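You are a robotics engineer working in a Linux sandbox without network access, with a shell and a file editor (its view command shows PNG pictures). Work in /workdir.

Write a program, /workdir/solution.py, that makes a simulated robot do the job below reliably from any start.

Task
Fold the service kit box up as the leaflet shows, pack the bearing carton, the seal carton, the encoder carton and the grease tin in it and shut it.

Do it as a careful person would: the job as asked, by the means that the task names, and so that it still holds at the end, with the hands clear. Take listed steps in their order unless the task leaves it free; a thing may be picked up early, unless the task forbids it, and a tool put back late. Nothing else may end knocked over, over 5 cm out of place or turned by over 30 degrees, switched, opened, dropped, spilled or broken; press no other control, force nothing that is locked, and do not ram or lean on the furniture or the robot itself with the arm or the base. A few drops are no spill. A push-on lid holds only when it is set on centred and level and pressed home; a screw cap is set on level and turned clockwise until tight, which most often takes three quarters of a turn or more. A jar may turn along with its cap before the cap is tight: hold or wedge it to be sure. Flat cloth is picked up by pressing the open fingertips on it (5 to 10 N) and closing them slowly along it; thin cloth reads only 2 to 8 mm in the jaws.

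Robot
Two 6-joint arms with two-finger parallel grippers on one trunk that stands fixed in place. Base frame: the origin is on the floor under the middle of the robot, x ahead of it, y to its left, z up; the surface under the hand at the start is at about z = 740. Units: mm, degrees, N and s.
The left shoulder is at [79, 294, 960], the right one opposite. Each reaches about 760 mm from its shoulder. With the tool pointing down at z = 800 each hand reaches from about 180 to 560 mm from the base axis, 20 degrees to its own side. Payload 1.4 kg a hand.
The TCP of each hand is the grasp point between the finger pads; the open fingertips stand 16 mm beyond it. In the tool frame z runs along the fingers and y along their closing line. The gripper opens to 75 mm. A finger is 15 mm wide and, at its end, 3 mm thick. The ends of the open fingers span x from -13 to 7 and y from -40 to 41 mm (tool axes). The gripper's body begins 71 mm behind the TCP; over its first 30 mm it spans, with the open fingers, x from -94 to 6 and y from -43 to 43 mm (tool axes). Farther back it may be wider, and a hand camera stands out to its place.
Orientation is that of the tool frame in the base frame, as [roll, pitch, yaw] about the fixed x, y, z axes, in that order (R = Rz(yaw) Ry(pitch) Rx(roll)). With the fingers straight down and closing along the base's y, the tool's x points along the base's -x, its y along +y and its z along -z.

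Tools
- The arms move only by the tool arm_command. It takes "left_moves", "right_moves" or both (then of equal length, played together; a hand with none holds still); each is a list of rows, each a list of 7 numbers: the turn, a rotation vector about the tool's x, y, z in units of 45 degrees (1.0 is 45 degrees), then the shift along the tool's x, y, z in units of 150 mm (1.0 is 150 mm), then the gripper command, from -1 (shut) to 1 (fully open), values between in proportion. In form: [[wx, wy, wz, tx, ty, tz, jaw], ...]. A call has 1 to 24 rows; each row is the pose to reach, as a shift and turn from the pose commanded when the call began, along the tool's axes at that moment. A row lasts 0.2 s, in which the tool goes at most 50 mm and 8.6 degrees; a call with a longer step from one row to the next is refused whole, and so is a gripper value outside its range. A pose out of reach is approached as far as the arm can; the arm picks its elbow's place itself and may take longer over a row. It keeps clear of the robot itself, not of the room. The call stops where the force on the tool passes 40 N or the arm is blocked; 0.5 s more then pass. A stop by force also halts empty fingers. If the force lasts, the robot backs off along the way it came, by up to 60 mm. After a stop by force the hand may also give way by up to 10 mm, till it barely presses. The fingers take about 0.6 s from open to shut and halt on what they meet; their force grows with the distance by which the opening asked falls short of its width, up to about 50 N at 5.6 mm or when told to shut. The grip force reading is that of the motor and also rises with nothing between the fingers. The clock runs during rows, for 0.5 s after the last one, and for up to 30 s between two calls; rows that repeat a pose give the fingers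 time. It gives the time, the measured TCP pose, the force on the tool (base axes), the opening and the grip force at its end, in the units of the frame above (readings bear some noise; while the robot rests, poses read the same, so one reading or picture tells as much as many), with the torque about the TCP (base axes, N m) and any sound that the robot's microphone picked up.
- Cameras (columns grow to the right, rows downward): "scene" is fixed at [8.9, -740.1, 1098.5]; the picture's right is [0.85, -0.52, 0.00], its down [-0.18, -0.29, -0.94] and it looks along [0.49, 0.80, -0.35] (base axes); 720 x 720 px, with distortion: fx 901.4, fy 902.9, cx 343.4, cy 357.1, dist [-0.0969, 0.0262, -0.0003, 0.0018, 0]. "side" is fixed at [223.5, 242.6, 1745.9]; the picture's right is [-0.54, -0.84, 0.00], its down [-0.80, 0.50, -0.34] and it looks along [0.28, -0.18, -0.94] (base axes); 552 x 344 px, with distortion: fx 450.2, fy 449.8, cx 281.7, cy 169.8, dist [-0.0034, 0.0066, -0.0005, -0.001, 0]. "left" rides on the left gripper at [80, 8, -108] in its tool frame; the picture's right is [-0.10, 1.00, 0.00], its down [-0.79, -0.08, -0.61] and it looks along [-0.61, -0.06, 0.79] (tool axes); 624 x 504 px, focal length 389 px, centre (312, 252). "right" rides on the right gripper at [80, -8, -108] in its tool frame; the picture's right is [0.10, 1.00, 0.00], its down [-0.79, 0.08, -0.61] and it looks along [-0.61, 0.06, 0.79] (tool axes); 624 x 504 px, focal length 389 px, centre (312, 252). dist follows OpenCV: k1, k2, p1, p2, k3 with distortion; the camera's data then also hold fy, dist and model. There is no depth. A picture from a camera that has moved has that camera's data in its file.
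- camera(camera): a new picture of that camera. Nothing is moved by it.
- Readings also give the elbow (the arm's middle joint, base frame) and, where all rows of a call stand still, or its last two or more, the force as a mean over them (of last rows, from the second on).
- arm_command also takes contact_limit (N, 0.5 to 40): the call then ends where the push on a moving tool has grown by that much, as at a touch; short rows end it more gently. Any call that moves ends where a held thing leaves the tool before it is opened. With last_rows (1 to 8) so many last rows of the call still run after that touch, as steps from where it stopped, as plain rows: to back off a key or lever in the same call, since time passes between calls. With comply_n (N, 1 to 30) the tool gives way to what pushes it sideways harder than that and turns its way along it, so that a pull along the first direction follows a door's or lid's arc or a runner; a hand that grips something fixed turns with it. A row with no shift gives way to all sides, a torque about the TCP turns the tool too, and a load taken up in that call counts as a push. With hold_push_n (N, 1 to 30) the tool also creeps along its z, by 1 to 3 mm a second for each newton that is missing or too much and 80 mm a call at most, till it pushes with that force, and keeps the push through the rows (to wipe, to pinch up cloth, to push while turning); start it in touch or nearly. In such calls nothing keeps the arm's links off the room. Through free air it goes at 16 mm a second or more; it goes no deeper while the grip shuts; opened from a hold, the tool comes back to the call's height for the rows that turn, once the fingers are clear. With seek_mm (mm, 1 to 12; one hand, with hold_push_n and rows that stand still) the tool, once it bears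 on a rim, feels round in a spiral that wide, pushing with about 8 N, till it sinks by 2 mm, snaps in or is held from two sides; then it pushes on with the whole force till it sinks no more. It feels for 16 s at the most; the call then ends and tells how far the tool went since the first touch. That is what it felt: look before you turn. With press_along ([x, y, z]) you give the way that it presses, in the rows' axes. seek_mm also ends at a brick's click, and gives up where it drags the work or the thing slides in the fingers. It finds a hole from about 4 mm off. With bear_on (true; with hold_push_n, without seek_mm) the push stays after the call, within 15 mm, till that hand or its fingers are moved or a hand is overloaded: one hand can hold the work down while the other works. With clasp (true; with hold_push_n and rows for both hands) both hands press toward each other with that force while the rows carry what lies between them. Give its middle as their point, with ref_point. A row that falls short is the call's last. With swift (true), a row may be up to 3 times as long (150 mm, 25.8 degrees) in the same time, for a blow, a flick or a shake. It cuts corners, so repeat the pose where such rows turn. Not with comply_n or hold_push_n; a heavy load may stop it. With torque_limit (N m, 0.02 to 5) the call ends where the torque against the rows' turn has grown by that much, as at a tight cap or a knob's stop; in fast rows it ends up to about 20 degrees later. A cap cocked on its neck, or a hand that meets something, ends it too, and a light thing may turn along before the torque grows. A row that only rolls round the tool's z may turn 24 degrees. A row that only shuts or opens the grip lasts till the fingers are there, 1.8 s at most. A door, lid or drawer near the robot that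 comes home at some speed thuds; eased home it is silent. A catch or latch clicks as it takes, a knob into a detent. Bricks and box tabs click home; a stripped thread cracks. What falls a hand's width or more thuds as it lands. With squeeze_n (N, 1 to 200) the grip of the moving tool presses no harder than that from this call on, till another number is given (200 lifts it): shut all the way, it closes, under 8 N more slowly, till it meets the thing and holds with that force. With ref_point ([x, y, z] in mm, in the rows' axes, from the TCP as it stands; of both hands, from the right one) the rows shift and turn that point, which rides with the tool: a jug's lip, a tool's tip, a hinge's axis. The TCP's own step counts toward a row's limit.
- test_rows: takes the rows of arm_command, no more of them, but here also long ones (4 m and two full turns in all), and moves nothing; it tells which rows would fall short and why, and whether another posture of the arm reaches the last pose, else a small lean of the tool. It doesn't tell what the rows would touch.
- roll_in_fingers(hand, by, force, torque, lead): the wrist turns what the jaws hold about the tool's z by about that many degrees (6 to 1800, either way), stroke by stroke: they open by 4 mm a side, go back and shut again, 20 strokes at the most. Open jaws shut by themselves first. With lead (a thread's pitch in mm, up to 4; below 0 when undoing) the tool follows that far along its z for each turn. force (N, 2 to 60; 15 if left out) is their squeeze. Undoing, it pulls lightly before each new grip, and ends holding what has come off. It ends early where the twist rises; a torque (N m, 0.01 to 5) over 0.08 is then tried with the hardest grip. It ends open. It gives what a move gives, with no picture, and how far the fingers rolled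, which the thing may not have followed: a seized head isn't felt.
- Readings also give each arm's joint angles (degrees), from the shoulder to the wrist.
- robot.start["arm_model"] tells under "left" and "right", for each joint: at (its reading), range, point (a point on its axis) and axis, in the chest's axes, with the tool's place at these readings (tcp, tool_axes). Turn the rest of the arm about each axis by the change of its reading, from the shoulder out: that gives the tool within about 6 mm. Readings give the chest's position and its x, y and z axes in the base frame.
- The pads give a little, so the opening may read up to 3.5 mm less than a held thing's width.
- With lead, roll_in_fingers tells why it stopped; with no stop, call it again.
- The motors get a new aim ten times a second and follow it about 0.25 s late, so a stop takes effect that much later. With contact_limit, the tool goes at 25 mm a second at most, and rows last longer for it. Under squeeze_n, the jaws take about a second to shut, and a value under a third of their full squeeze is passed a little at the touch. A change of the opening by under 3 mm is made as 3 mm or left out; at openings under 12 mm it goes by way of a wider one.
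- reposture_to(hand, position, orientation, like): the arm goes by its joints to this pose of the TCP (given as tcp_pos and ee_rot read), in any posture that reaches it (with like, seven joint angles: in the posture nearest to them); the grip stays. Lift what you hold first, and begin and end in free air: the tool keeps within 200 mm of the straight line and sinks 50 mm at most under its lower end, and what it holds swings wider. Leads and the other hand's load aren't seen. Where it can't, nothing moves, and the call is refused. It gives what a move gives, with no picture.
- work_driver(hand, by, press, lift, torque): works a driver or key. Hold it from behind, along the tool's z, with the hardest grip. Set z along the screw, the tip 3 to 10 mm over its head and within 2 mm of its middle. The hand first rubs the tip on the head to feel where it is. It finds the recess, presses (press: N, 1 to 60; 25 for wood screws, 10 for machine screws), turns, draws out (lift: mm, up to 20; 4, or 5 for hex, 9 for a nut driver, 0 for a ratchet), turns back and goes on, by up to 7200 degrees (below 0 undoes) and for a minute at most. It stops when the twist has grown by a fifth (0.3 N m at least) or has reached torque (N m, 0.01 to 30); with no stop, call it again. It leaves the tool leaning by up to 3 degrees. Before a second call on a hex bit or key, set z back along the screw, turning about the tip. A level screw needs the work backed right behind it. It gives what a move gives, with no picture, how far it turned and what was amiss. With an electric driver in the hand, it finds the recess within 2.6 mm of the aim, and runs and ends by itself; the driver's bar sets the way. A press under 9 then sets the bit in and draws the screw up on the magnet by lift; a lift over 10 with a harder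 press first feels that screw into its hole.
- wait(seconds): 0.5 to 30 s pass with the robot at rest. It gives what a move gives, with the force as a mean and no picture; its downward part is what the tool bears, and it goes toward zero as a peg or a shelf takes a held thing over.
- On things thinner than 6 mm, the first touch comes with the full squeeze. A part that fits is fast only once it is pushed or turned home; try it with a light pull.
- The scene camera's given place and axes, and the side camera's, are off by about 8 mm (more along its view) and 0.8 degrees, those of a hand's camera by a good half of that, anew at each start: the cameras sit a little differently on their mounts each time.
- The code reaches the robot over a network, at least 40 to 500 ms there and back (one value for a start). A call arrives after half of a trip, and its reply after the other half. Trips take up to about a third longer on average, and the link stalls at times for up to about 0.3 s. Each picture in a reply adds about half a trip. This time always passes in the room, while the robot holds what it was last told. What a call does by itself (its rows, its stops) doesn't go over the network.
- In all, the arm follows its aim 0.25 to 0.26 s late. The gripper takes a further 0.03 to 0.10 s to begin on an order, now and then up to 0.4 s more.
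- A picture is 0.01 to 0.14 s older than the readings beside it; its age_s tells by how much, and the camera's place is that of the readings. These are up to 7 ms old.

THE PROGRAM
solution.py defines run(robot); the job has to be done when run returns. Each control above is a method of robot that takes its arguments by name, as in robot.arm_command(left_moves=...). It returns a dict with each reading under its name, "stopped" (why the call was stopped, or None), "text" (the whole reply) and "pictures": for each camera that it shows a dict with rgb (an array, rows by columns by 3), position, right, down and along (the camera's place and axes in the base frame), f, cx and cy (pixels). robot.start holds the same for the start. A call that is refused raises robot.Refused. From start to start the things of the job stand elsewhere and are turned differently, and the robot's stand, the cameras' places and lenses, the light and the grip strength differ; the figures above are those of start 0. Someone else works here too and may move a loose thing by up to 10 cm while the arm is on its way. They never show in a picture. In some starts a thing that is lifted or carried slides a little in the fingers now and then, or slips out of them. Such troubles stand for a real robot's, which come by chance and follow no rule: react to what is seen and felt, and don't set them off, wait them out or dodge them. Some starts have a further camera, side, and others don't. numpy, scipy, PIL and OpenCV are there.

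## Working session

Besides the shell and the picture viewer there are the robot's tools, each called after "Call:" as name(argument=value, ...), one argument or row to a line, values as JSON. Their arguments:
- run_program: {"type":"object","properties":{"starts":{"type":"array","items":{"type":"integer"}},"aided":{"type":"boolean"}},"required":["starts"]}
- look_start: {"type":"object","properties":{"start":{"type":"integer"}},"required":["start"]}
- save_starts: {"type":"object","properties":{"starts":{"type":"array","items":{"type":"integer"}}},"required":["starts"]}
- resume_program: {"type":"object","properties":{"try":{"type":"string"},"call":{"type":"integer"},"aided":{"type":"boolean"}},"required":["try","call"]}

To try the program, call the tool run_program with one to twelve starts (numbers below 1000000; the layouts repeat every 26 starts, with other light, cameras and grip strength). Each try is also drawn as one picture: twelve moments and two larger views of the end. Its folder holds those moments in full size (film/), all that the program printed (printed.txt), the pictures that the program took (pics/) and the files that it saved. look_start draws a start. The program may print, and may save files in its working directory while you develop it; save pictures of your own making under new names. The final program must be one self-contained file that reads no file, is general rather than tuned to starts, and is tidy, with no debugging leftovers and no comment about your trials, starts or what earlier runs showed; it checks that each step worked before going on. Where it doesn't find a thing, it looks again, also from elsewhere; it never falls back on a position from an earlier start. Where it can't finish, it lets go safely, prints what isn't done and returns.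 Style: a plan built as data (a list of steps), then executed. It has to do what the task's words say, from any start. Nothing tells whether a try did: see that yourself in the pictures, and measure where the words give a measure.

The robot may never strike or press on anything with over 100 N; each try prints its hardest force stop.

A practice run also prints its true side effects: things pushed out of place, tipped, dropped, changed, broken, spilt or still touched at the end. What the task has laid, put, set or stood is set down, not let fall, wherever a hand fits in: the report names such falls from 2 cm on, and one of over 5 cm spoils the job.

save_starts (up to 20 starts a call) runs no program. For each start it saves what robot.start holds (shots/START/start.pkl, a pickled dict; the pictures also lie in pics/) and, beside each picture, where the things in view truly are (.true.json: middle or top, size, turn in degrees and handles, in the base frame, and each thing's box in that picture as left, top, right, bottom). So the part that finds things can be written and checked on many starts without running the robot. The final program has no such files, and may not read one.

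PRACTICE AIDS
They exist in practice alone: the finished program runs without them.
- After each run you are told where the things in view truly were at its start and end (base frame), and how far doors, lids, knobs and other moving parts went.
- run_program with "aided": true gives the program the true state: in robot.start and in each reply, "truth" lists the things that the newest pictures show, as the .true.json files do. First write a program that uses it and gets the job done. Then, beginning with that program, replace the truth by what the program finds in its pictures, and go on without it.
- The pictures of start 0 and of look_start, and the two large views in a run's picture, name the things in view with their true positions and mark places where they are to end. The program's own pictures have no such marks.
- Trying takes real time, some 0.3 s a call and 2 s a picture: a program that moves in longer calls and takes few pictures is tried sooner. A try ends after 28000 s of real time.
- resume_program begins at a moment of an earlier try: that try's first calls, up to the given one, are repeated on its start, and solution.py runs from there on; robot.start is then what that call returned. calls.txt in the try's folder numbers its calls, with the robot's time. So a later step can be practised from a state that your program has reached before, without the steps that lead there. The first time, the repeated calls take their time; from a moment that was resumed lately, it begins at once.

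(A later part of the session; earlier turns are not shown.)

```bash
cd /workdir; ls dev; wc -l dev/*.py; cat dev/mk.sh; cat dev/p1_math.py dev/p2_robot.py
```

```text
cal1.py
cal2.py
cal3.py
coll.py
core0.py
dbg.py
exp0.py
fake.py
kin0.py
mk.sh
mk0.sh
old_shape.py
p1_math.py
p1b_shape.py
p2_robot.py
p3_box.py
p4_see.py
p5_belief.py
p6_plan.py
p7_job.py
p7b_twist.py
p7c_hem.py
sheet.py
tr.sh
util.py
vis.py
x1.py
x2.py
x3.py
   15 dev/cal1.py
   38 dev/cal2.py
   11 dev/cal3.py
   20 dev/coll.py
   66 dev/core0.py
   33 dev/dbg.py
   55 dev/exp0.py
   25 dev/fake.py
   21 dev/kin0.py
   36 dev/old_shape.py
  127 dev/p1_math.py
   41 dev/p1b_shape.py
  180 dev/p2_robot.py
   87 dev/p3_box.py
  153 dev/p4_see.py
  136 dev/p5_belief.py
  125 dev/p6_plan.py
  251 dev/p7_job.py
   51 dev/p7b_twist.py
  115 dev/p7c_hem.py
   16 dev/sheet.py
   26 dev/util.py
   20 dev/vis.py
   46 dev/x1.py
  124 dev/x2.py
   30 dev/x3.py
 1848 total
cd /workdir; (cat dev/p1_math.py dev/p1b_shape.py dev/p2_robot.py dev/p3_box.py dev/p4_see.py dev/p5_belief.py dev/p6_plan.py dev/p7*.py dev/dbg.py dev/x3.py; echo; echo "def work(job):"; sed 's/^/    /'; cat <<G
def run(robot):
    spy=Spy(robot); job=Aided(spy)
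    try: work(job)
    except Trouble as e: spy.say('TROUBLE',e); job.look('scene')
    finally: spy.dump()
G
) > solution.py
import math
import re
from dataclasses import dataclass, field, fields, replace
from itertools import product

import cv2
import numpy as np
from scipy.spatial.transform import Rotation

EX, EY, EZ = np.eye(3)
HANDS = ("left", "right")


# ---------------------------------------------------------------- geometry

def vec(*values):
    return np.array(values, float)


def unit(v):
    return np.asarray(v, float) / np.linalg.norm(v)


def sind(a):
    return np.sin(np.radians(a))


def cosd(a):
    return np.cos(np.radians(a))


def rot(axis, degrees):
    """Rotation matrix about a unit axis; an array of angles gives a stack."""
    x, y, z = axis
    k = np.array([[0, -z, y], [z, 0, -x], [-y, x, 0.0]])
    a = np.radians(degrees)[..., None, None]
    return np.eye(3) + np.sin(a) * k + (1 - np.cos(a)) * (k @ k)


def turn_of(matrix):
    return np.degrees(Rotation.from_matrix(matrix).as_rotvec())


def turned_by(turn):
    return Rotation.from_rotvec(np.radians(turn)).as_matrix()


def wrap(degrees):
    return (degrees + 180.0) % 360.0 - 180.0


def heading(v):
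    return math.degrees(math.atan2(v[1], v[0]))


def apply(matrices, vectors):
    return np.einsum("...ij,...j->...i", matrices, vectors)


def tool_axes(facing, lean=0.0, roll=0.0):
    """Fingers down with the camera side toward the heading `facing`. The hand's body
    then leans toward the camera side by `lean`, and to the left of it by `roll`."""
    return rot(EZ, facing) @ rot(EX, -roll) @ rot(EY, lean) @ np.diag([1.0, -1.0, -1.0])


# -------------------------------------------------------------- kinematics

ARM_BASE = {"left": vec(60, 300, 960), "right": vec(60, -300, 960)}
SHOULDER_OFFSET, UPPER_ARM, WRIST_LINK = 20.0, 264.0, 74.0
FOREARM = vec(245, 0, 60)
WRIST_IN_TOOL = vec(-44, 0, -166.3)
TOOL_AT_REST = np.diag([-1.0, 1.0, -1.0])
JOINT_LOW = vec(-145, -88, 24, -88, -88, -118)
JOINT_HIGH = vec(145, 118, 175, 88, 88, 118)
JOINT_STIFFNESS = vec(80, 80, 80, 20, 10, 10)  # N m / rad


def chain(hand, q):
    """Places and axes of the six joints, and the pose of the TCP."""
    q = np.asarray(q, float)
    r1 = rot(EZ, q[..., 0])
    r2 = r1 @ rot(EY, q[..., 1])
    r3 = r2 @ rot(EY, q[..., 2] - 90)
    r4 = r3 @ rot(EY, q[..., 3] - 90)
    r5 = r4 @ rot(EX, -q[..., 4])
    axes = r5 @ rot(EZ, -q[..., 5]) @ TOOL_AT_REST
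    shoulder = ARM_BASE[hand] + SHOULDER_OFFSET * r1[..., 0]
    elbow = shoulder + UPPER_ARM * r2[..., 2]
    knuckle = elbow + r3 @ FOREARM
    wrist = knuckle - WRIST_LINK * r4[..., 2]
    places = np.stack([ARM_BASE[hand] + 0 * wrist, shoulder, elbow, knuckle, wrist, wrist], -2)
    pitch = r1[..., 1]
    spins = np.stack([r1[..., 2], pitch, pitch, pitch, -r4[..., 0], -r5[..., 2]], -2)
    return places, spins, wrist - axes @ WRIST_IN_TOOL, axes


def forward(hand, q):
    return chain(hand, q)[2:]


def inverse(hand, tcp, axes):
    """Joint angles for a pose. Beyond reach the elbow angle runs on below its range."""
    w = tcp + axes @ WRIST_IN_TOOL - ARM_BASE[hand]
    q1 = np.degrees(np.arctan2(w[..., 1], w[..., 0]))
    m = rot(EZ, -q1) @ axes @ TOOL_AT_REST
    q5 = np.degrees(np.arcsin(np.clip(m[..., 1, 2], -1, 1)))
    pitch = np.degrees(np.arctan2(m[..., 0, 2], m[..., 2, 2]))
    q6 = np.degrees(np.arctan2(-m[..., 1, 0], m[..., 1, 1]))
    out = np.hypot(w[..., 0], w[..., 1]) - SHOULDER_OFFSET + WRIST_LINK * sind(pitch)
    up = w[..., 2] + WRIST_LINK * cosd(pitch)
    fore, span = np.linalg.norm(FOREARM), np.hypot(out, up)
    cos_bend = (span ** 2 - UPPER_ARM ** 2 - fore ** 2) / (2 * UPPER_ARM * fore)
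    bend = np.degrees(np.arccos(np.clip(cos_bend, -1, 1)))
    q2 = np.degrees(np.arctan2(out, up) - np.arctan2(fore * sind(bend), UPPER_ARM + fore * cosd(bend)))
    q3 = bend + heading(FOREARM[::2])
    q4 = wrap(pitch + 180 - q2 - q3)
    return np.stack([q1, q2, q3 - np.maximum(span - UPPER_ARM - fore, 0) / 3, q4, q5, q6], -1)


def joint_room(q):
    """Degrees left to the nearest end of a joint's range."""
    return np.minimum(q - JOINT_LOW, JOINT_HIGH - q).min(-1)


def joint_torques(hand, q, point, force, moment):
    places, spins = chain(hand, q)[:2]
    return apply(np.cross(spins, point[..., None, :] - places), force) / 1000 + apply(spins, moment)


# ------------------------------------------------------------------ motion

OPEN, TIP = 75.0, 16.0
WORK_MIDDLE = vec(400, 0, 750)


def true_pose(hand, q, error):
    """The TCP's pose, given the errors of the six readings and of the arm's mount."""
    tcp, axes = forward(hand, q + error[:6])
    tilt = turned_by(error[9:12])
    return (tcp - WORK_MIDDLE) @ tilt.T + WORK_MIDDLE + error[6:9], tilt @ axes


class Trouble(Exception):
    """A step did not go as planned."""


@dataclass
class Goal:
    """A point of the tool, where it is to be, and the force it is to exert there."""
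    point: np.ndarray
    axes: np.ndarray
    jaw: float
    offset: np.ndarray = field(default_factory=lambda: vec(0, 0, TIP))
    force: np.ndarray = field(default_factory=lambda: np.zeros(3))
    moment: np.ndarray = field(default_factory=lambda: np.zeros(3))

    @property
    def tcp(self):
        return self.point - apply(self.axes, self.offset)

    @classmethod
    def stack(cls, goals):
        return cls(*(np.array([getattr(g, f.name) for g in goals], float) for f in fields(cls)))

    def slack(self, **changes):
        return replace(self, force=0 * self.force, moment=0 * self.moment, **changes)

    def shifted(self, by, **changes):
        return replace(self, point=self.point + by, **changes)

    def toward(self, other, share):
        mix = lambda a, b: a + (b - a) * share
        offset = mix(self.offset, other.offset)
        axes = self.axes @ turned_by(turn_of(self.axes.T @ other.axes) * share)
        return Goal(mix(self.point, other.point), axes, mix(self.jaw, other.jaw), offset,
                    mix(self.force, other.force), mix(self.moment, other.moment))


class Arm:
    """One arm: what it was last told, what it reads, and how far the readings are off."""

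    def __init__(self, name, reply):
        self.name = name
        self.error = np.zeros(12)
        self.read(reply)
        self.commanded = (self.read_tcp, self.read_axes)
        self.jaw = min(self.width, OPEN)
        self.settle()

    def read(self, reply):
        get = lambda key: np.array(reply[f"{self.name}_{key}"], float)
        self.read_tcp = get("tcp_pos")
        self.read_axes = Rotation.from_euler("xyz", get("ee_rot"), degrees=True).as_matrix()
        self.q = inverse(self.name, self.read_tcp, self.read_axes)
        self.width, self.grip = float(get("grip_width")), float(get("finger_force"))
        self.load = get("ft_force")

    def pose(self):
        return true_pose(self.name, self.q, self.error)

    def at(self, offset=(0, 0, TIP)):
        tcp, axes = self.pose()
        return tcp + axes @ np.asarray(offset, float)

    def settle(self):
        """Take the commanded pose as the start of the next path."""
        tcp, axes = true_pose(self.name, inverse(self.name, *self.commanded), self.error)
        self.goal = Goal(tcp + TIP * axes[:, 2], axes, self.jaw)

    def joints_for(self, goal):
        back = turned_by(-self.error[9:])
        tcp, point = ((p - WORK_MIDDLE - self.error[6:9]) @ back.T + WORK_MIDDLE for p in (goal.tcp, goal.point))
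        q = inverse(self.name, tcp, back @ goal.axes)
        torques = joint_torques(self.name, q, point, goal.force, goal.moment)
        return q - self.error[:6] + np.degrees(torques / JOINT_STIFFNESS)

    def exerted(self, offset=(0, 0, TIP)):
        """Force at a point of the tool that best explains how the arm trails its command."""
        torques = np.radians(inverse(self.name, *self.commanded) - self.q) * JOINT_STIFFNESS
        places, spins, tcp, axes = chain(self.name, self.q)
        levers = np.cross(spins, tcp + axes @ np.asarray(offset, float) - places) / 1000
        trust = vec(1, 1, 1, 4, 4, 4)
        return np.linalg.lstsq(levers * trust[:, None], torques * trust, rcond=None)[0]


class Body:
    """Both arms and the cameras."""

    def __init__(self, robot):
        self.robot = robot
        self.reply = robot.start
        self.arms = {h: Arm(h, robot.start) for h in HANDS}
        self.sounds = []

    def picture(self, camera):
        return self.robot.camera(camera=camera)["pictures"][camera]

    def paced(self, stops, step, turn):
        """Rows through the stops, given as (joint angles, jaw) per hand, none of them too long."""
        rows = {h: [(inverse(h, *self.arms[h].commanded), self.arms[h].jaw)] for h in stops}
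        for k in range(max(map(len, stops.values()))):
            legs = {h: (rows[h][-1], s[min(k, len(s) - 1)]) for h, s in stops.items()}
            count = 1
            for h, ((a, _), (b, _)) in legs.items():
                tcp, axes = forward(h, np.clip(np.linspace(a, b, 21), JOINT_LOW, JOINT_HIGH))
                turns = turn_of(axes[:-1].transpose(0, 2, 1) @ axes[1:])
                count = max(count, math.ceil(20 * np.linalg.norm(np.diff(tcp, axis=0), axis=1).max() / step),
                            math.ceil(20 * np.linalg.norm(turns, axis=1).max() / turn))
            for h, ((a, jaw_a), (b, jaw_b)) in legs.items():
                rows[h] += zip(np.linspace(a, b, count + 1)[1:], np.linspace(jaw_a, jaw_b, count + 1)[1:])
        return {h: r[1:] for h, r in rows.items()}

    def play(self, stops, step=45.0, turn=8.0, carrying=False, **options):
        """Run the hands through their stops together. True if they got to the end."""
        while all(stops.values()):
            rows, moves, last = self.paced(stops, step, turn), {}, {}
            for h, r in rows.items():
                tcp0, axes0 = self.arms[h].commanded
                moves[f"{h}_moves"] = []
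                for q, jaw in r[:24]:
                    tcp, axes = forward(h, np.clip(q, JOINT_LOW, JOINT_HIGH))
                    row = [*turn_of(axes0.T @ axes) / 45, *axes0.T @ (tcp - tcp0) / 150,
                           np.clip(2 * jaw / OPEN - 1, -1, 1)]
                    moves[f"{h}_moves"].append([float(x) for x in row])
                    last[h] = (tcp, axes), jaw
            self.reply = reply = self.robot.arm_command(**moves, **options)
            self.sounds += [line for line in reply["text"].split("\n") if "sound" in line]
            short = [h for h in rows if f"{h} hand out of reach" in reply["text"]]
            for h, arm in self.arms.items():
                arm.read(reply)
                if h in rows:
                    arm.commanded, arm.jaw = last[h]
                    if reply["stopped"] or h in short:
                        arm.commanded = (arm.read_tcp, arm.read_axes)
            slipped = re.search(r"row (\d+).*held thing left", reply["stopped"] or "")
            if short or reply["stopped"] and (carrying or not slipped):
                for h in rows:
                    self.arms[h].settle()
                return False
            done = min(int(slipped[1]), len(r) - 1) if slipped else 24
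            stops = {h: r[done:] for h, r in rows.items()}
        return True

    def follow(self, paths, step=30.0, turn=6.0, hold=0, **options):
        """Move the hands through their goals together, on straight lines."""
        stops = {h: [] for h in paths}
        for k in range(max(map(len, paths.values()))):
            legs = {h: (self.arms[h].goal, p[min(k, len(p) - 1)]) for h, p in paths.items()}
            count = 1
            for h, (a, b) in legs.items():
                (p0, r0), (p1, r1) = (forward(h, self.arms[h].joints_for(g)) for g in (a, b))
                count = max(count, math.ceil(np.linalg.norm(p1 - p0) / step),
                            math.ceil(np.linalg.norm(turn_of(r0.T @ r1)) / turn))
            for h, (a, b) in legs.items():
                goals = [a.toward(b, (i + 1) / count) for i in range(count)]
                stops[h] += [(self.arms[h].joints_for(g), g.jaw) for g in goals]
                self.arms[h].goal = b
        return self.play({h: s + s[-1:] * hold for h, s in stops.items()}, 48.0, 8.4, **options)

    def move(self, hand, *goals, **options):
        return self.follow({hand: goals}, **options)

    def swing(self, targets):
        """Move the hands to goals through free air, joint by joint."""
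        for h, goal in targets.items():
            self.arms[h].goal = goal
        return self.play({h: [(self.arms[h].joints_for(g), g.jaw)] for h, g in targets.items()})
```

```bash
cd /workdir; cat dev/p1b_shape.py dev/p3_box.py dev/p6_plan.py
```

```text
# ------------------------------------------------------ the robot's shape
# The arm is a string of balls. Finger and hand balls are given as x, (y,) z, radius in the tool frame.

TIP_BALLS = np.array([(1, 13, 2), (3, 3, 3), (-12, 4, 3), (2, -8, 4), (-22, -6, 4)], float)
FINGER_BALLS = np.array([(1, -19, 5), (-1, -31, 7), (-4, -46, 10), (-36, -18, 5), (-52, -30, 6),
                         (-70, -42, 7), (-87, -48, 8), (-22, -30, 7), (-30, -46, 10), (-55, -48, 9)], float)
HAND_BALLS = np.array([(x, y, -78, 14) for x in (-80, -56, -32, -8) for y in (-30, 0, 30)]
                      + [(-44, 0, z, 32) for z in (-112, -140, -168)]
                      + [(15, 0, -128, 10), (48, 0, -128, 10), (84, 0, -124, 22)], float)
JAW_BALLS = np.array([(x, s, z, r) for group in (TIP_BALLS, FINGER_BALLS) for x, z, r in group for s in (-1, 1)])
RADII = np.r_[JAW_BALLS[:, 3], HAND_BALLS[:, 3], [36] * 3, [30] * 2, [38], [31] * 6, [40] * 2, [35] * 6]
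TIPS, FINGERS, HAND, UPPER = np.s_[:10], np.s_[10:30], np.s_[:51], np.s_[-8:]
BEYOND_TIPS, BEYOND_FINGERS, BELOW_ELBOW = np.s_[10:], np.s_[30:], np.s_[:54]
OUTERMOST = np.r_[2, 3, 14, 15, 22, 23, 30, 32, 33, 35, 36, 38, 39, 41:59]


def balls(hand, q, jaw):
    places, spins, tcp, axes = chain(hand, q)
    shoulder, elbow, knuckle, wrist = (places[..., k, :] for k in (1, 2, 3, 4))
    out = -spins[..., 4, :]
    crank = elbow + rot(EZ, q[..., 0]) @ rot(EY, q[..., 1] + q[..., 2] - 90) @ vec(60, 0, 60)
    tool = np.broadcast_to(np.vstack([JAW_BALLS, HAND_BALLS])[:, :3], q.shape[:-1] + (48, 3)).copy()
    tool[..., :30, 1] *= np.asarray(jaw)[..., None] / 2 + JAW_BALLS[:, 3]
    arm = [wrist + d * out for d in (10, 42, 72)] + [wrist + 60 * out + s * (knuckle - wrist - 60 * out) for s in (0.35, 0.7)]
    arm += [knuckle + s * (crank - knuckle) for s in np.arange(7) / 7] + [crank]
    arm += [elbow + s * (shoulder - elbow) for s in np.arange(7) / 6]
    return np.concatenate([tool @ np.swapaxes(axes, -1, -2) + tcp[..., None, :], np.stack(arm, -2)], -2)


def ball_gaps(a, b, part_a=np.s_[:], part_b=np.s_[:]):
    """The narrowest gap between two strings of balls."""
    a, b = a[..., part_a, :].astype(np.float32), b[..., part_b, :].astype(np.float32)
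    squares = (a * a).sum(-1)[..., None] + (b * b).sum(-1)[..., None, :] - 2 * a @ np.swapaxes(b, -1, -2)
    return (np.sqrt(np.maximum(squares, 0)) - (RADII[part_a, None] + RADII[part_b]).astype(np.float32)).min((-1, -2))


def trunk_gap(points):
    ahead, aside = points[..., BELOW_ELBOW, 0] - 160, np.abs(points[..., BELOW_ELBOW, 2] - 890) - 30
    return (np.hypot(np.maximum(ahead, 0), np.maximum(aside, 0)) - RADII[BELOW_ELBOW]).min(-1)


# ---------------------------------------------------------- the box's shape
# Box frame: origin in the middle of the floor, u across, v toward the lid.

TABLE, CARD = 740.0, 3.0
HALF_U, HALF_V, WALL = 91.5, 81.6, 53.0
EAR_V, ROLL_V, LID_V, FLAP_V, WING_U = 78.2, 141.5, 134.6, 287.4, 87.0


@dataclass
class Panel:
    parent: str
    pivot: np.ndarray
    axis: np.ndarray
    outline: np.ndarray


def make_panels():
    def panel(parent, pivot, axis, outline):
        points = np.array([(*p, 0) for p in outline], float)
        if np.cross(points, np.roll(points, -1, 0))[:, 2].sum() < 0:
            points = points[::-1]
        return Panel(parent, vec(*pivot, 0), np.asarray(axis, float), points)

    def both_halves(half):
        return half + [(-u, v) for u, v in reversed(half)]

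    panels = {
        "floor": panel("", (0, 0), EX, both_halves([(HALF_U, -HALF_V), (HALF_U, HALF_V)])),
        "front": panel("floor", (0, -HALF_V), -EX, both_halves([(HALF_U, -HALF_V), (HALF_U, -LID_V)])),
        "top": panel("front", (0, -LID_V), -EX, both_halves([(89, -LID_V), (89, -ROLL_V)])),
        "inner": panel("top", (0, -ROLL_V), -EX, both_halves(
            [(89, -ROLL_V), (86.5, -192.2), (68, -192.2), (66, -195), (36, -195), (34, -192.2)])),
        "back": panel("floor", (0, HALF_V), EX, both_halves([(HALF_U, HALF_V), (HALF_U, LID_V)])),
        "lid": panel("back", (0, LID_V), EX, both_halves([(WING_U, LID_V), (WING_U, FLAP_V)])),
        "flap": panel("lid", (0, FLAP_V), EX, both_halves([(82, FLAP_V), (70, 331.8)])),
    }
    ear = [(94, EAR_V), (142.6, EAR_V), (142.6, 118.7), (132.6, 139), (94, 139)]
    wing = [(WING_U, 140.5), (102.5, 148), (119, 167.2), (130.8, 192), (130.8, 264.5), (WING_U, 282)]
    for s, mark in ((1, "+"), (-1, "-")):
        side = [(HALF_U, -EAR_V), (HALF_U + WALL, -EAR_V), (HALF_U + WALL, EAR_V), (HALF_U, EAR_V)]
        panels["side" + mark] = panel("floor", (s * HALF_U, 0), -s * EY, [(s * u, v) for u, v in side])
        panels["wing" + mark] = panel("lid", (s * WING_U, 0), -s * EY, [(s * u, v) for u, v in wing])
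        for t, end in ((-1, "front"), (1, "back")):
            panels[f"{end} ear{mark}"] = panel("side" + mark, (0, t * EAR_V), t * EX, [(s * u, t * v) for u, v in ear])
    return panels


PANELS = make_panels()


@dataclass
class Box:
    """Where the box lies and how far each crease is folded."""
    centre: np.ndarray
    yaw: float
    angles: dict = field(default_factory=lambda: dict.fromkeys(PANELS, 0.0))

    @property
    def axes(self):
        return rot(EZ, self.yaw)

    def at(self, u, v, height=0.0):
        """A place given from the floor's upper face."""
        return vec(*self.centre, TABLE + CARD) + self.axes @ vec(u, v, height)

    def folded(self, angles):
        return replace(self, angles={**self.angles, **angles})

    def frames(self):
        out = {"": (self.axes, vec(*self.centre, TABLE + CARD / 2))}
        for name, p in PANELS.items():
            (r, t), own = out[p.parent], rot(p.axis, self.angles[name])
            out[name] = r @ own, t + r @ (p.pivot - own @ p.pivot)
        return out

    def on(self, name, u, v, height=0.0):
        """Where a point of the flat blank has gone with its panel."""
        r, t = self.frames()[name]
        return r @ vec(u, v, height) + t

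    def slabs(self):
        """Both faces of each panel, as corner lists."""
        frames = self.frames()
        return {n: np.array([(p.outline + k * CARD / 2 * EZ) @ frames[n][0].T + frames[n][1] for k in (1, -1)])
                for n, p in PANELS.items()}


# ---------------------------------------------------------------- planning

@dataclass
class Block:
    """Something in the room that the arms keep clear of."""
    centre: np.ndarray
    axes: np.ndarray
    half: np.ndarray

    def gaps(self, points):
        beyond = np.maximum(np.abs((points - self.centre) @ self.axes) - self.half, 0)
        return np.sqrt((beyond * beyond).sum(-1))


def panel_blocks(box, without=()):
    blocks = []
    for name, (r, t) in list(box.frames().items())[1:]:
        low, high = PANELS[name].outline.min(0), PANELS[name].outline.max(0)
        if name not in without:
            blocks.append(Block(r @ (low + high) / 2 + t, r, (high - low + CARD * EZ) / 2))
    return blocks


@dataclass
class Way:
    """One way for a hand to do its part: the poses it passes, and how unwelcome the way is."""
    hand: str
    goals: list
    cost: float = 0.0
    detail: object = None
    balls: np.ndarray = None


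def unease(gap, scale=8.0):
    """Small where there is room to spare, and prohibitive where there is none."""
    return np.exp(-np.maximum(gap, 0) / scale) * 3 + (gap < 0) * (10 - gap)


PROHIBITIVE, MOST_GIVE = 10.0, 115.0
REST = {"left": vec(5, 8, 88, 80, 0, 0), "right": vec(-5, 8, 88, 80, 0, 0)}


def other(hand):
    return HANDS[1 - HANDS.index(hand)]


def self_unease(told):
    return unease(trunk_gap(told) - 6) + unease(ball_gaps(told, told, HAND, UPPER) - 10)


def room_unease(points, blocks, part=BEYOND_TIPS):
    points, radii = points[..., part, :], RADII[part]
    gaps = points[..., 2] - TABLE
    for block in blocks:
        gaps = np.minimum(gaps, block.gaps(points))
    return unease((gaps - radii).min(-1) - 2, 5.0)


def rank(body, ways, blocks, most=400):
    """The ways that are in reach and clear of everything, the best first."""
    ranked = []
    for hand in HANDS:
        own = [w for w in ways if w.hand == hand]
        if not own:
            continue
        goals = Goal.stack([Goal.stack(w.goals) for w in own])
        told, true = body.arms[hand].joints_for(goals), inverse(hand, goals.tcp, goals.axes)
        slack = body.arms[hand].joints_for(goals.slack())
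        room = np.minimum(joint_room(told), joint_room(slack)).min(1)
        give = np.linalg.norm(forward(hand, told)[0] - forward(hand, slack)[0], axis=-1).max(1)
        cost = np.array([w.cost for w in own]) + unease(room - 1, 5.0) + unease(MOST_GIVE - give, 10.0)
        keep = np.array([k for k in np.argsort(cost)[:3 * most] if room[k] > 1], int)
        if len(keep):
            points = [balls(hand, q[keep], goals.jaw[keep]) for q in (told, true)]
            cost = cost[keep] + self_unease(points[0]).max(1) + room_unease(points[1], blocks).max(1)
            ranked += [replace(own[k], cost=c, balls=np.concatenate([p, q]))
                       for k, c, p, q in zip(keep, cost, *points) if c < PROHIBITIVE]
    return sorted(ranked, key=lambda w: w.cost)[:most]


def best_pair(workers, helpers, extra=lambda worker, helper: 0.0):
    """The two ways, one for each hand, that go together best."""
    best, lowest = None, np.inf
    for worker in workers:
        costs = np.array([worker.cost + w.cost + extra(worker, w) if w.hand != worker.hand else np.inf for w in helpers])
        able = np.nonzero(costs < min(lowest, PROHIBITIVE))[0]
        if len(able):
            theirs = np.array([helpers[k].balls for k in able])
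            gaps = np.min([ball_gaps(own, theirs, OUTERMOST, OUTERMOST) for own in worker.balls], (0, 2))
            costs = costs[able] + unease(gaps - 10, 12.0)
            if costs.min() < min(lowest, PROHIBITIVE):
                best, lowest = (worker, helpers[able[costs.argmin()]]), costs.min()
    if best is None:
        raise Trouble("the two hands do not both get there")
    return best


def route(body, hand, end, jaw, blocks):
    """Joint angles to pass on a clear way to `end`, or None."""
    arm, idle = body.arms[hand], body.arms[other(hand)]
    start, chance = inverse(hand, *arm.commanded), np.random.default_rng(0)
    still = balls(idle.name, np.array([idle.q, inverse(idle.name, *idle.commanded)]), vec(idle.jaw, idle.jaw))

    def trouble(q):
        told, true = balls(hand, q, max(jaw, arm.jaw)), balls(hand, q + arm.error[:6], max(jaw, arm.jaw)) + arm.error[6:9]
        crowding = unease(ball_gaps(told[..., None, :, :], still).min(-1) - 8)
        return self_unease(told) + crowding + room_unease(true, blocks, np.s_[:])

    allowed = max(2.0, *trouble(np.array([start, end])) + 0.5)
    raised = lambda q, by: q + by * vec(0, -1, 0.1, 0.9, 0, 0)
    tries = [[(start, end)], [(raised(start, a), raised(end, b)) for a, b in product((6, 12, 20, 30), repeat=2)]]
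    for spread in (12, 25, 40):
        tries.append([tuple(raised(q, 18) + chance.normal(0, spread, 6) * (0.7, 0.5, 0.6, 0.8, 0.7, 1) for q in (start, end))
                      for _ in range(40)])
    for vias in tries:
        corners = np.clip([(start, *via, end) for via in vias], JOINT_LOW + 1, JOINT_HIGH - 1)
        legs = np.linspace(corners[:, :-1], corners[:, 1:], 14, axis=2)
        worst = trouble(legs).max((1, 2))
        length = np.abs(np.diff(corners, axis=1)).max(2).sum(1)
        k = np.argmin(np.where(worst <= allowed, worst + length / 60, np.inf))
        if worst[k] <= allowed:
            return [q for q, before in zip(corners[k, 1:], corners[k]) if np.abs(q - before).max() > 0.1] or [end]
    return None
```

```bash
cd /workdir; cat dev/p7_job.py dev/p7b_twist.py
```

```text
# ----------------------------------------------------------------- the job

class Job:
    """The robot, what it believes about the room, and the moves that all steps share."""

    def __init__(self, robot):
        self.body = Body(robot)
        self.arms = self.body.arms
        self.belief = Belief(self.body)
        self.things = {}

    @property
    def box(self):
        return self.belief.box

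    def blocks(self, without=(), box=None):
        things = [block for name, block in self.things.items() if name not in without]
        return panel_blocks(box or self.box, without) + things

    def go(self, hand, end, jaw):
        stops = route(self.body, hand, end, jaw, self.blocks())
        if stops is None:
            return False
        if not self.body.play({hand: [(q, jaw) for q in stops]}):
            raise Trouble(f"the {hand} arm was stopped on its way")
        self.arms[hand].settle()
        return True

    def rest(self, hand):
        if np.abs(inverse(hand, *self.arms[hand].commanded) - REST[hand]).max() > 1 and not self.go(hand, REST[hand], OPEN):
            raise Trouble(f"the {hand} arm has no clear way back")

    def travel(self, hand, goal):
        """Through free air to a goal."""
        end = self.arms[hand].joints_for(goal)
        if not self.go(hand, end, goal.jaw):
            self.rest(hand)
            if not self.go(hand, end, goal.jaw):
                raise Trouble(f"the {hand} arm has no clear way there")
        self.arms[hand].goal = goal

    def make_room(self, way):
        """Take the other arm back if it stands near where this one is to work."""
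        idle = self.arms[other(way.hand)]
        if ball_gaps(way.balls, balls(idle.name, idle.q, idle.jaw)).min() < 70:
            self.rest(idle.name)

    def move(self, hand, *goals, **options):
        self.follow({hand: goals}, **options)

    def follow(self, paths, **options):
        if not self.body.follow(paths, **options):
            raise Trouble(self.body.reply["stopped"] or "a pose was out of reach")

    def aim(self, hand, goal, within=1.2):
        """Go to a goal and take out what the joints' friction leaves. Returns that correction."""
        arm, told = self.arms[hand], goal
        self.move(hand, goal, step=20)
        for _ in range(2):
            miss = goal.point - arm.at(goal.offset)
            if np.linalg.norm(miss) < within:
                break
            told = told.shifted(0.8 * miss, axes=turned_by(0.6 * turn_of(goal.axes @ arm.pose()[1].T)) @ told.axes)
            self.move(hand, told)
        return told.point - goal.point

    def plan(self, ways, without=(), box=None):
        ways = rank(self.body, ways, self.blocks(without, box))
        if not ways:
            raise Trouble("it is out of reach")
        return ways


# ------------------------------------------------------------ holding down

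def tip_point(lean, across=0.0):
    """The corner of the fingertips that touches first."""
    return vec(np.interp(lean, (-5, 5), (-5, 6)), across, TIP)


def pin_ways(box, spots, weight, push=np.zeros(3)):
    """Ways to press the open fingertips on one of the spots of a panel that lies flat."""
    ways = []
    for facing, lean in product(range(0, 360, 24), (-20, 0, 18, 32, 43)):
        axes = tool_axes(facing, lean)
        for (u, v), hand in product(spots, HANDS):
            down = Goal(box.at(u, v), axes, OPEN, tip_point(lean), -weight * EZ)
            ways.append(Way(hand, [down, bracing(down, push), down.slack().shifted(75 * EZ)], 0.3 * abs(lean - 10) / 30, (u, v)))
    return ways


def pin(job, way):
    down = way.goals[0]
    job.travel(way.hand, way.goals[-1])
    job.move(way.hand, down.slack().shifted(8 * EZ), down.slack(), down, step=20)
    landed = job.arms[way.hand].at(down.offset)
    if abs(landed[2] - down.point[2]) > 9:
        raise Trouble("the holding hand did not land on the card")
    return replace(down, point=vec(*landed[:2], down.point[2]))


def unpin(job, hand, down):
    job.move(hand, down.slack(), down.slack().shifted(75 * EZ), step=40)


def bracing(down, force):
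    """The holding hand's goal while the other one pushes on the box with `force`."""
    return replace(down, force=down.force - 0.7 * force * (1, 1, 0))


# ----------------------------------------------------------------- creases

def crease_moment(name, angle):
    """N mm that it takes to fold a crease this far."""
    length = np.ptp(PANELS[name].outline @ PANELS[name].axis)
    stiffness = 0.025 if name == "top" else 0.04 if PANELS[name].axis[0] else 0.092
    return stiffness * length * min(angle, 0.38 * angle + 10.5)


def family(name):
    """A panel and all that hang on it."""
    return [n for k, n in enumerate(PANELS) if CARRIED_BY[k, list(PANELS).index(name)]]


class Crease:
    """A place on a crease, and the hand's stance over it: jaws across the crease."""

    def __init__(self, box, name, along, camera=1, lean=0.0):
        panel = PANELS[name]
        r, t = box.frames()[panel.parent]
        self.name, self.stance, self.camera, self.lean = name, (along, camera, lean), camera, lean
        self.point = r @ (panel.pivot + along * np.abs(panel.axis)) + t
        self.axis, self.up = r @ panel.axis, r[:, 2]
        self.out = np.cross(self.up, self.axis)
        self.upright = np.column_stack([camera * self.axis, -camera * self.out, -self.up]) @ rot(EY, -lean)

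    def ray(self, angle):
        return self.out * cosd(angle) + self.up * sind(angle)

    def axes(self, roll):
        """The hand's body rolls toward the inside of the fold."""
        return rot(self.axis, roll) @ self.upright

    def inner_tip(self, width):
        return tip_point(self.lean, self.camera * width / 2)

    def outer_tip(self, width):
        return tip_point(self.lean, -self.camera * width / 2)


def stances(box, name, places, leans=(-25, -10, 0, 15, 30, 42)):
    for along, camera, lean in product(places, (1, -1), leans):
        yield Crease(box, name, along, camera, lean), 0.4 * abs(lean - 10) / 30


def lift_path(crease, length, begin, end):
    """The outer finger's pad pushes on the panel's edge and takes it up."""
    def goal(angle, pushing):
        force = crease_moment(crease.name, angle) / length * crease.ray(angle + 90) * (angle > begin)
        if begin < 8:
            point, roll = crease.point + length * crease.ray(angle) - 1.5 * crease.ray(angle + 90), angle * 0.4 - 6
            force = force - 15 * crease.ray(angle) + 2 * crease.up
        else:
            below = min(length * sind(begin) - 3, 14)
            point, roll = crease.point + length * crease.ray(angle) - below * crease.up, angle * 0.1 - 5
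            force = force - (12 * crease.ray(angle) if angle > begin else 4 * crease.out)
        return Goal(point, crease.axes(roll), OPEN, crease.outer_tip(OPEN), force * pushing)

    beside = goal(begin, 0).shifted(7 * crease.out)
    return [beside] + [goal(angle, 1) for angle in np.linspace(begin, end, 7)]


def lift_edge(job, name, length, places, spots):
    """Start a fold: one hand holds the blank down, the other takes the panel's edge up."""
    box, ways = job.box, []
    for (crease, cost), hand in product(stances(box, name, places), HANDS):
        path = lift_path(crease, length, 0, 45)
        ways.append(Way(hand, [path[0].shifted(50 * EZ), path[0], path[1], path[-1], lift_path(crease, length, 15, 80)[-1]], cost, crease))
    crease = ways[0].detail
    off_line = lambda worker, helper: ((helper.goals[0].point - worker.detail.point) @ crease.axis / 45) ** 2
    worker, helper = best_pair(job.plan(ways, family(name))[:30], job.plan(pin_ways(box, spots, 21, -16 * crease.out)), off_line)
    hand, arm = worker.hand, job.arms[worker.hand]
    job.note("lift", name, hand, worker.detail.stance, "%.1f %.1f" % (worker.cost, helper.cost), helper.detail)
    job.make_room(helper)
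    down = pin(job, helper)
    job.travel(hand, worker.goals[0])
    for _ in range(4):
        job.look(hand)
        begin = job.box.angles[name]
        if begin > 30:
            break
        crease = Crease(job.box, name, *worker.detail.stance)
        beside, *path = lift_path(crease, length, begin, 45 if begin < 8 else 80)
        shift = job.aim(hand, beside.shifted(6 * EZ)) * (1, 1, 0)
        weight = -4 * EZ * (begin < 8)
        touch = path[0].shifted(shift, force=weight - 3 * crease.out)
        job.move(hand, beside.shifted(shift, force=weight), touch, step=8)
        job.note("touch", hand, crease)
        path = [replace(path[0], force=path[0].force * (1, 1, 0) + weight)] + path
        job.follow({hand: [g.shifted(shift) for g in path], helper.hand: [bracing(down, g.force) for g in path]}, step=25)
        job.note("up", hand, crease)
        job.follow({hand: [path[-1].slack(), replace(worker.goals[0], point=beside.point + 45 * EZ + 10 * crease.out)], helper.hand: [down]}, step=45)
    unpin(job, helper.hand, down)


def fold_path(crease, length, begin, inside, end=137.0, top=45.0):
    """The inner finger stands on the parent panel and the hand rolls over it while the jaws close."""
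    foot = crease.point - inside * crease.out + CARD / 2 * crease.up
    last = max(inside * sind(180 - end) / sind(180 - end + top) - 2, 0)
    path = []
    for roll in np.linspace(0, top, 4):
        rise = min((length * sind(begin) + inside * sind(roll)) / length, 1)
        width = max(last, length * math.sqrt(1 - rise ** 2) + inside * cosd(roll))
        force = -22 * (1 - roll / 200) * crease.up - 2 * crease.out
        path.append(Goal(foot, crease.axes(roll), last, crease.inner_tip(width), force))
    return path


def fold_over(job, name, length, places, begin):
    """Fold a panel that has been started far enough for it to stay near upright."""
    box, ways = job.box, []
    inside = min(OPEN - 8 - length * cosd(begin), 0.8 * length)
    above = lambda crease, foot, height: Goal(foot + height * crease.up, crease.axes(0), OPEN, crease.inner_tip(OPEN))
    for (crease, cost), hand in product(stances(box, name, places), HANDS):
        path = fold_path(crease, length, begin, inside)
        ways.append(Way(hand, [above(crease, path[0].point, 70), path[0], path[-1]], cost, crease))
    way = job.plan(ways, family(name))[0]
    hand, arm = way.hand, job.arms[way.hand]
    job.note("fold", name, hand, way.detail.stance, "%.1f" % way.cost)
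    job.make_room(way)
    job.travel(hand, way.goals[0])
    job.look(hand)
    crease = Crease(job.box, name, *way.detail.stance)
    foot = fold_path(crease, length, begin, inside)[0].point
    stand = above(crease, foot + job.aim(hand, above(crease, foot, length * sind(begin) + 8)) * (1, 1, 0), 0)
    job.move(hand, stand, replace(stand, force=-8 * crease.up), step=12, hold=1)
    path = fold_path(crease, length, begin, (crease.point - arm.at(stand.offset)) @ crease.out)
    path = [g.shifted(crease.axis * ((arm.at(stand.offset) - g.point) @ crease.axis)) for g in path]
    job.move(hand, replace(path[0], force=-12 * crease.up), hold=4, squeeze_n=5)
    job.note("touch", hand, crease)
    for goal, squeeze, hold in zip(path, (12, 17, 24, 40), (1, 1, 1, 30)):
        job.move(hand, goal, turn=4, hold=hold, squeeze_n=squeeze)
        job.note("roll", hand, crease)
    width, foot = arm.width, arm.at(crease.inner_tip(arm.width))
    widths = np.minimum(width + np.linspace(10, 90, 8), OPEN)
    job.move(hand, *[Goal(foot, crease.axes(roll), w, crease.inner_tip(w), -5 * crease.up)
                     for roll, w in zip(np.linspace(40, 0, 8), widths)],
             above(crease, foot + 8 * crease.out, 8), above(crease, foot + 8 * crease.out, 85))
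    job.look(hand)


# ------------------------------------------------ panels on upright creases

def twist_goal(box, name, grip, angle, jaw):
    """The fingers come down along the crease and lie on both faces of the panel."""
    along, radius, camera, lean = grip
    crease = Crease(box, name, along)
    down, ray = -np.sign(crease.axis[2]) * crease.axis, crease.ray(angle)
    axes = np.column_stack([camera * ray, camera * np.cross(down, ray), down]) @ rot(EY, -lean)
    return Goal(crease.point + radius * ray, axes, jaw, vec(0, 0, TIP))


def turn_in(job, name, along, radius, spots, end=141.0):
    """Pinch a panel and twist it in, while the other hand holds the box down."""
    box, parent, ways = job.box, PANELS[name].parent, []
    for ahead, tilt, camera, lean in product((0, 25), (0, 8, 16), (1, -1), (-30, -15, 0, 15, 30)):
        begin = box.angles[name] + ahead
        grip, held = (along, radius, camera, lean), box.folded({parent: box.angles[parent] + tilt})
        goals = [twist_goal(held, name, grip, angle, jaw)
                 for angle, jaw in ((begin, 45 + ahead), (45, 3), (80, 26), (115, 3), (end, 3))]
        goals += [goals[0].shifted(65 * EZ), goals[2].shifted(65 * EZ)]
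        ways += [Way(hand, goals, ahead / 60 + tilt / 30 + abs(lean) / 60, (grip, tilt, begin)) for hand in HANDS]
    afar = lambda worker, helper: np.linalg.norm(helper.goals[0].point - worker.goals[2].point) / 300
    worker, helper = best_pair(job.plan(ways, [name])[:20], job.plan(pin_ways(box, spots, 14)), afar)
    hand, (grip, tilt, begin) = worker.hand, worker.detail
    job.note("twist", name, hand, worker.detail, "%.1f %.1f" % (worker.cost, helper.cost), helper.detail)
    job.make_room(helper)
    down = pin(job, helper)
    job.travel(hand, worker.goals[-2])
    job.look(hand)
    box = job.box
    held = box.folded({parent: box.angles[parent] + tilt})
    at = lambda angle, jaw: twist_goal(held, name, grip, angle, jaw)
    astride = replace(at(begin, worker.goals[0].jaw), point=twist_goal(box, name, grip, begin, 0).point)
    shift = job.aim(hand, astride.shifted(34 * EZ))
    job.move(hand, astride.shifted(shift), step=15)
    job.move(hand, astride.shifted(shift, jaw=0), hold=3, squeeze_n=30)
    job.note("pinched", job.arms[hand].width, job.spy.angles())
    job.move(hand, *[at(angle, 0) for angle in np.linspace(begin, end, 19)], turn=8.4, hold=12)
    job.note("twisted", job.arms[hand].width, job.arms[hand].load.round(), job.spy.angles())
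    job.move(hand, *[at(angle, 0) for angle in np.linspace(end, 80, 9)], turn=8.4)
    free = replace(at(77, 26), point=twist_goal(box, name, grip, 77, 26).point)
    job.move(hand, at(80, 26), free, free.shifted(65 * EZ))
    job.look(hand)
    unpin(job, helper.hand, down)


def turn_ear(job, name):
    across, end = (1 if name.endswith("+") else -1), (1 if name.startswith("back") else -1)
    turn_in(job, name, across * 119, 40, [(u, -end * v) for u in (-45, 0, 45) for v in (30, 110, 160)])
```

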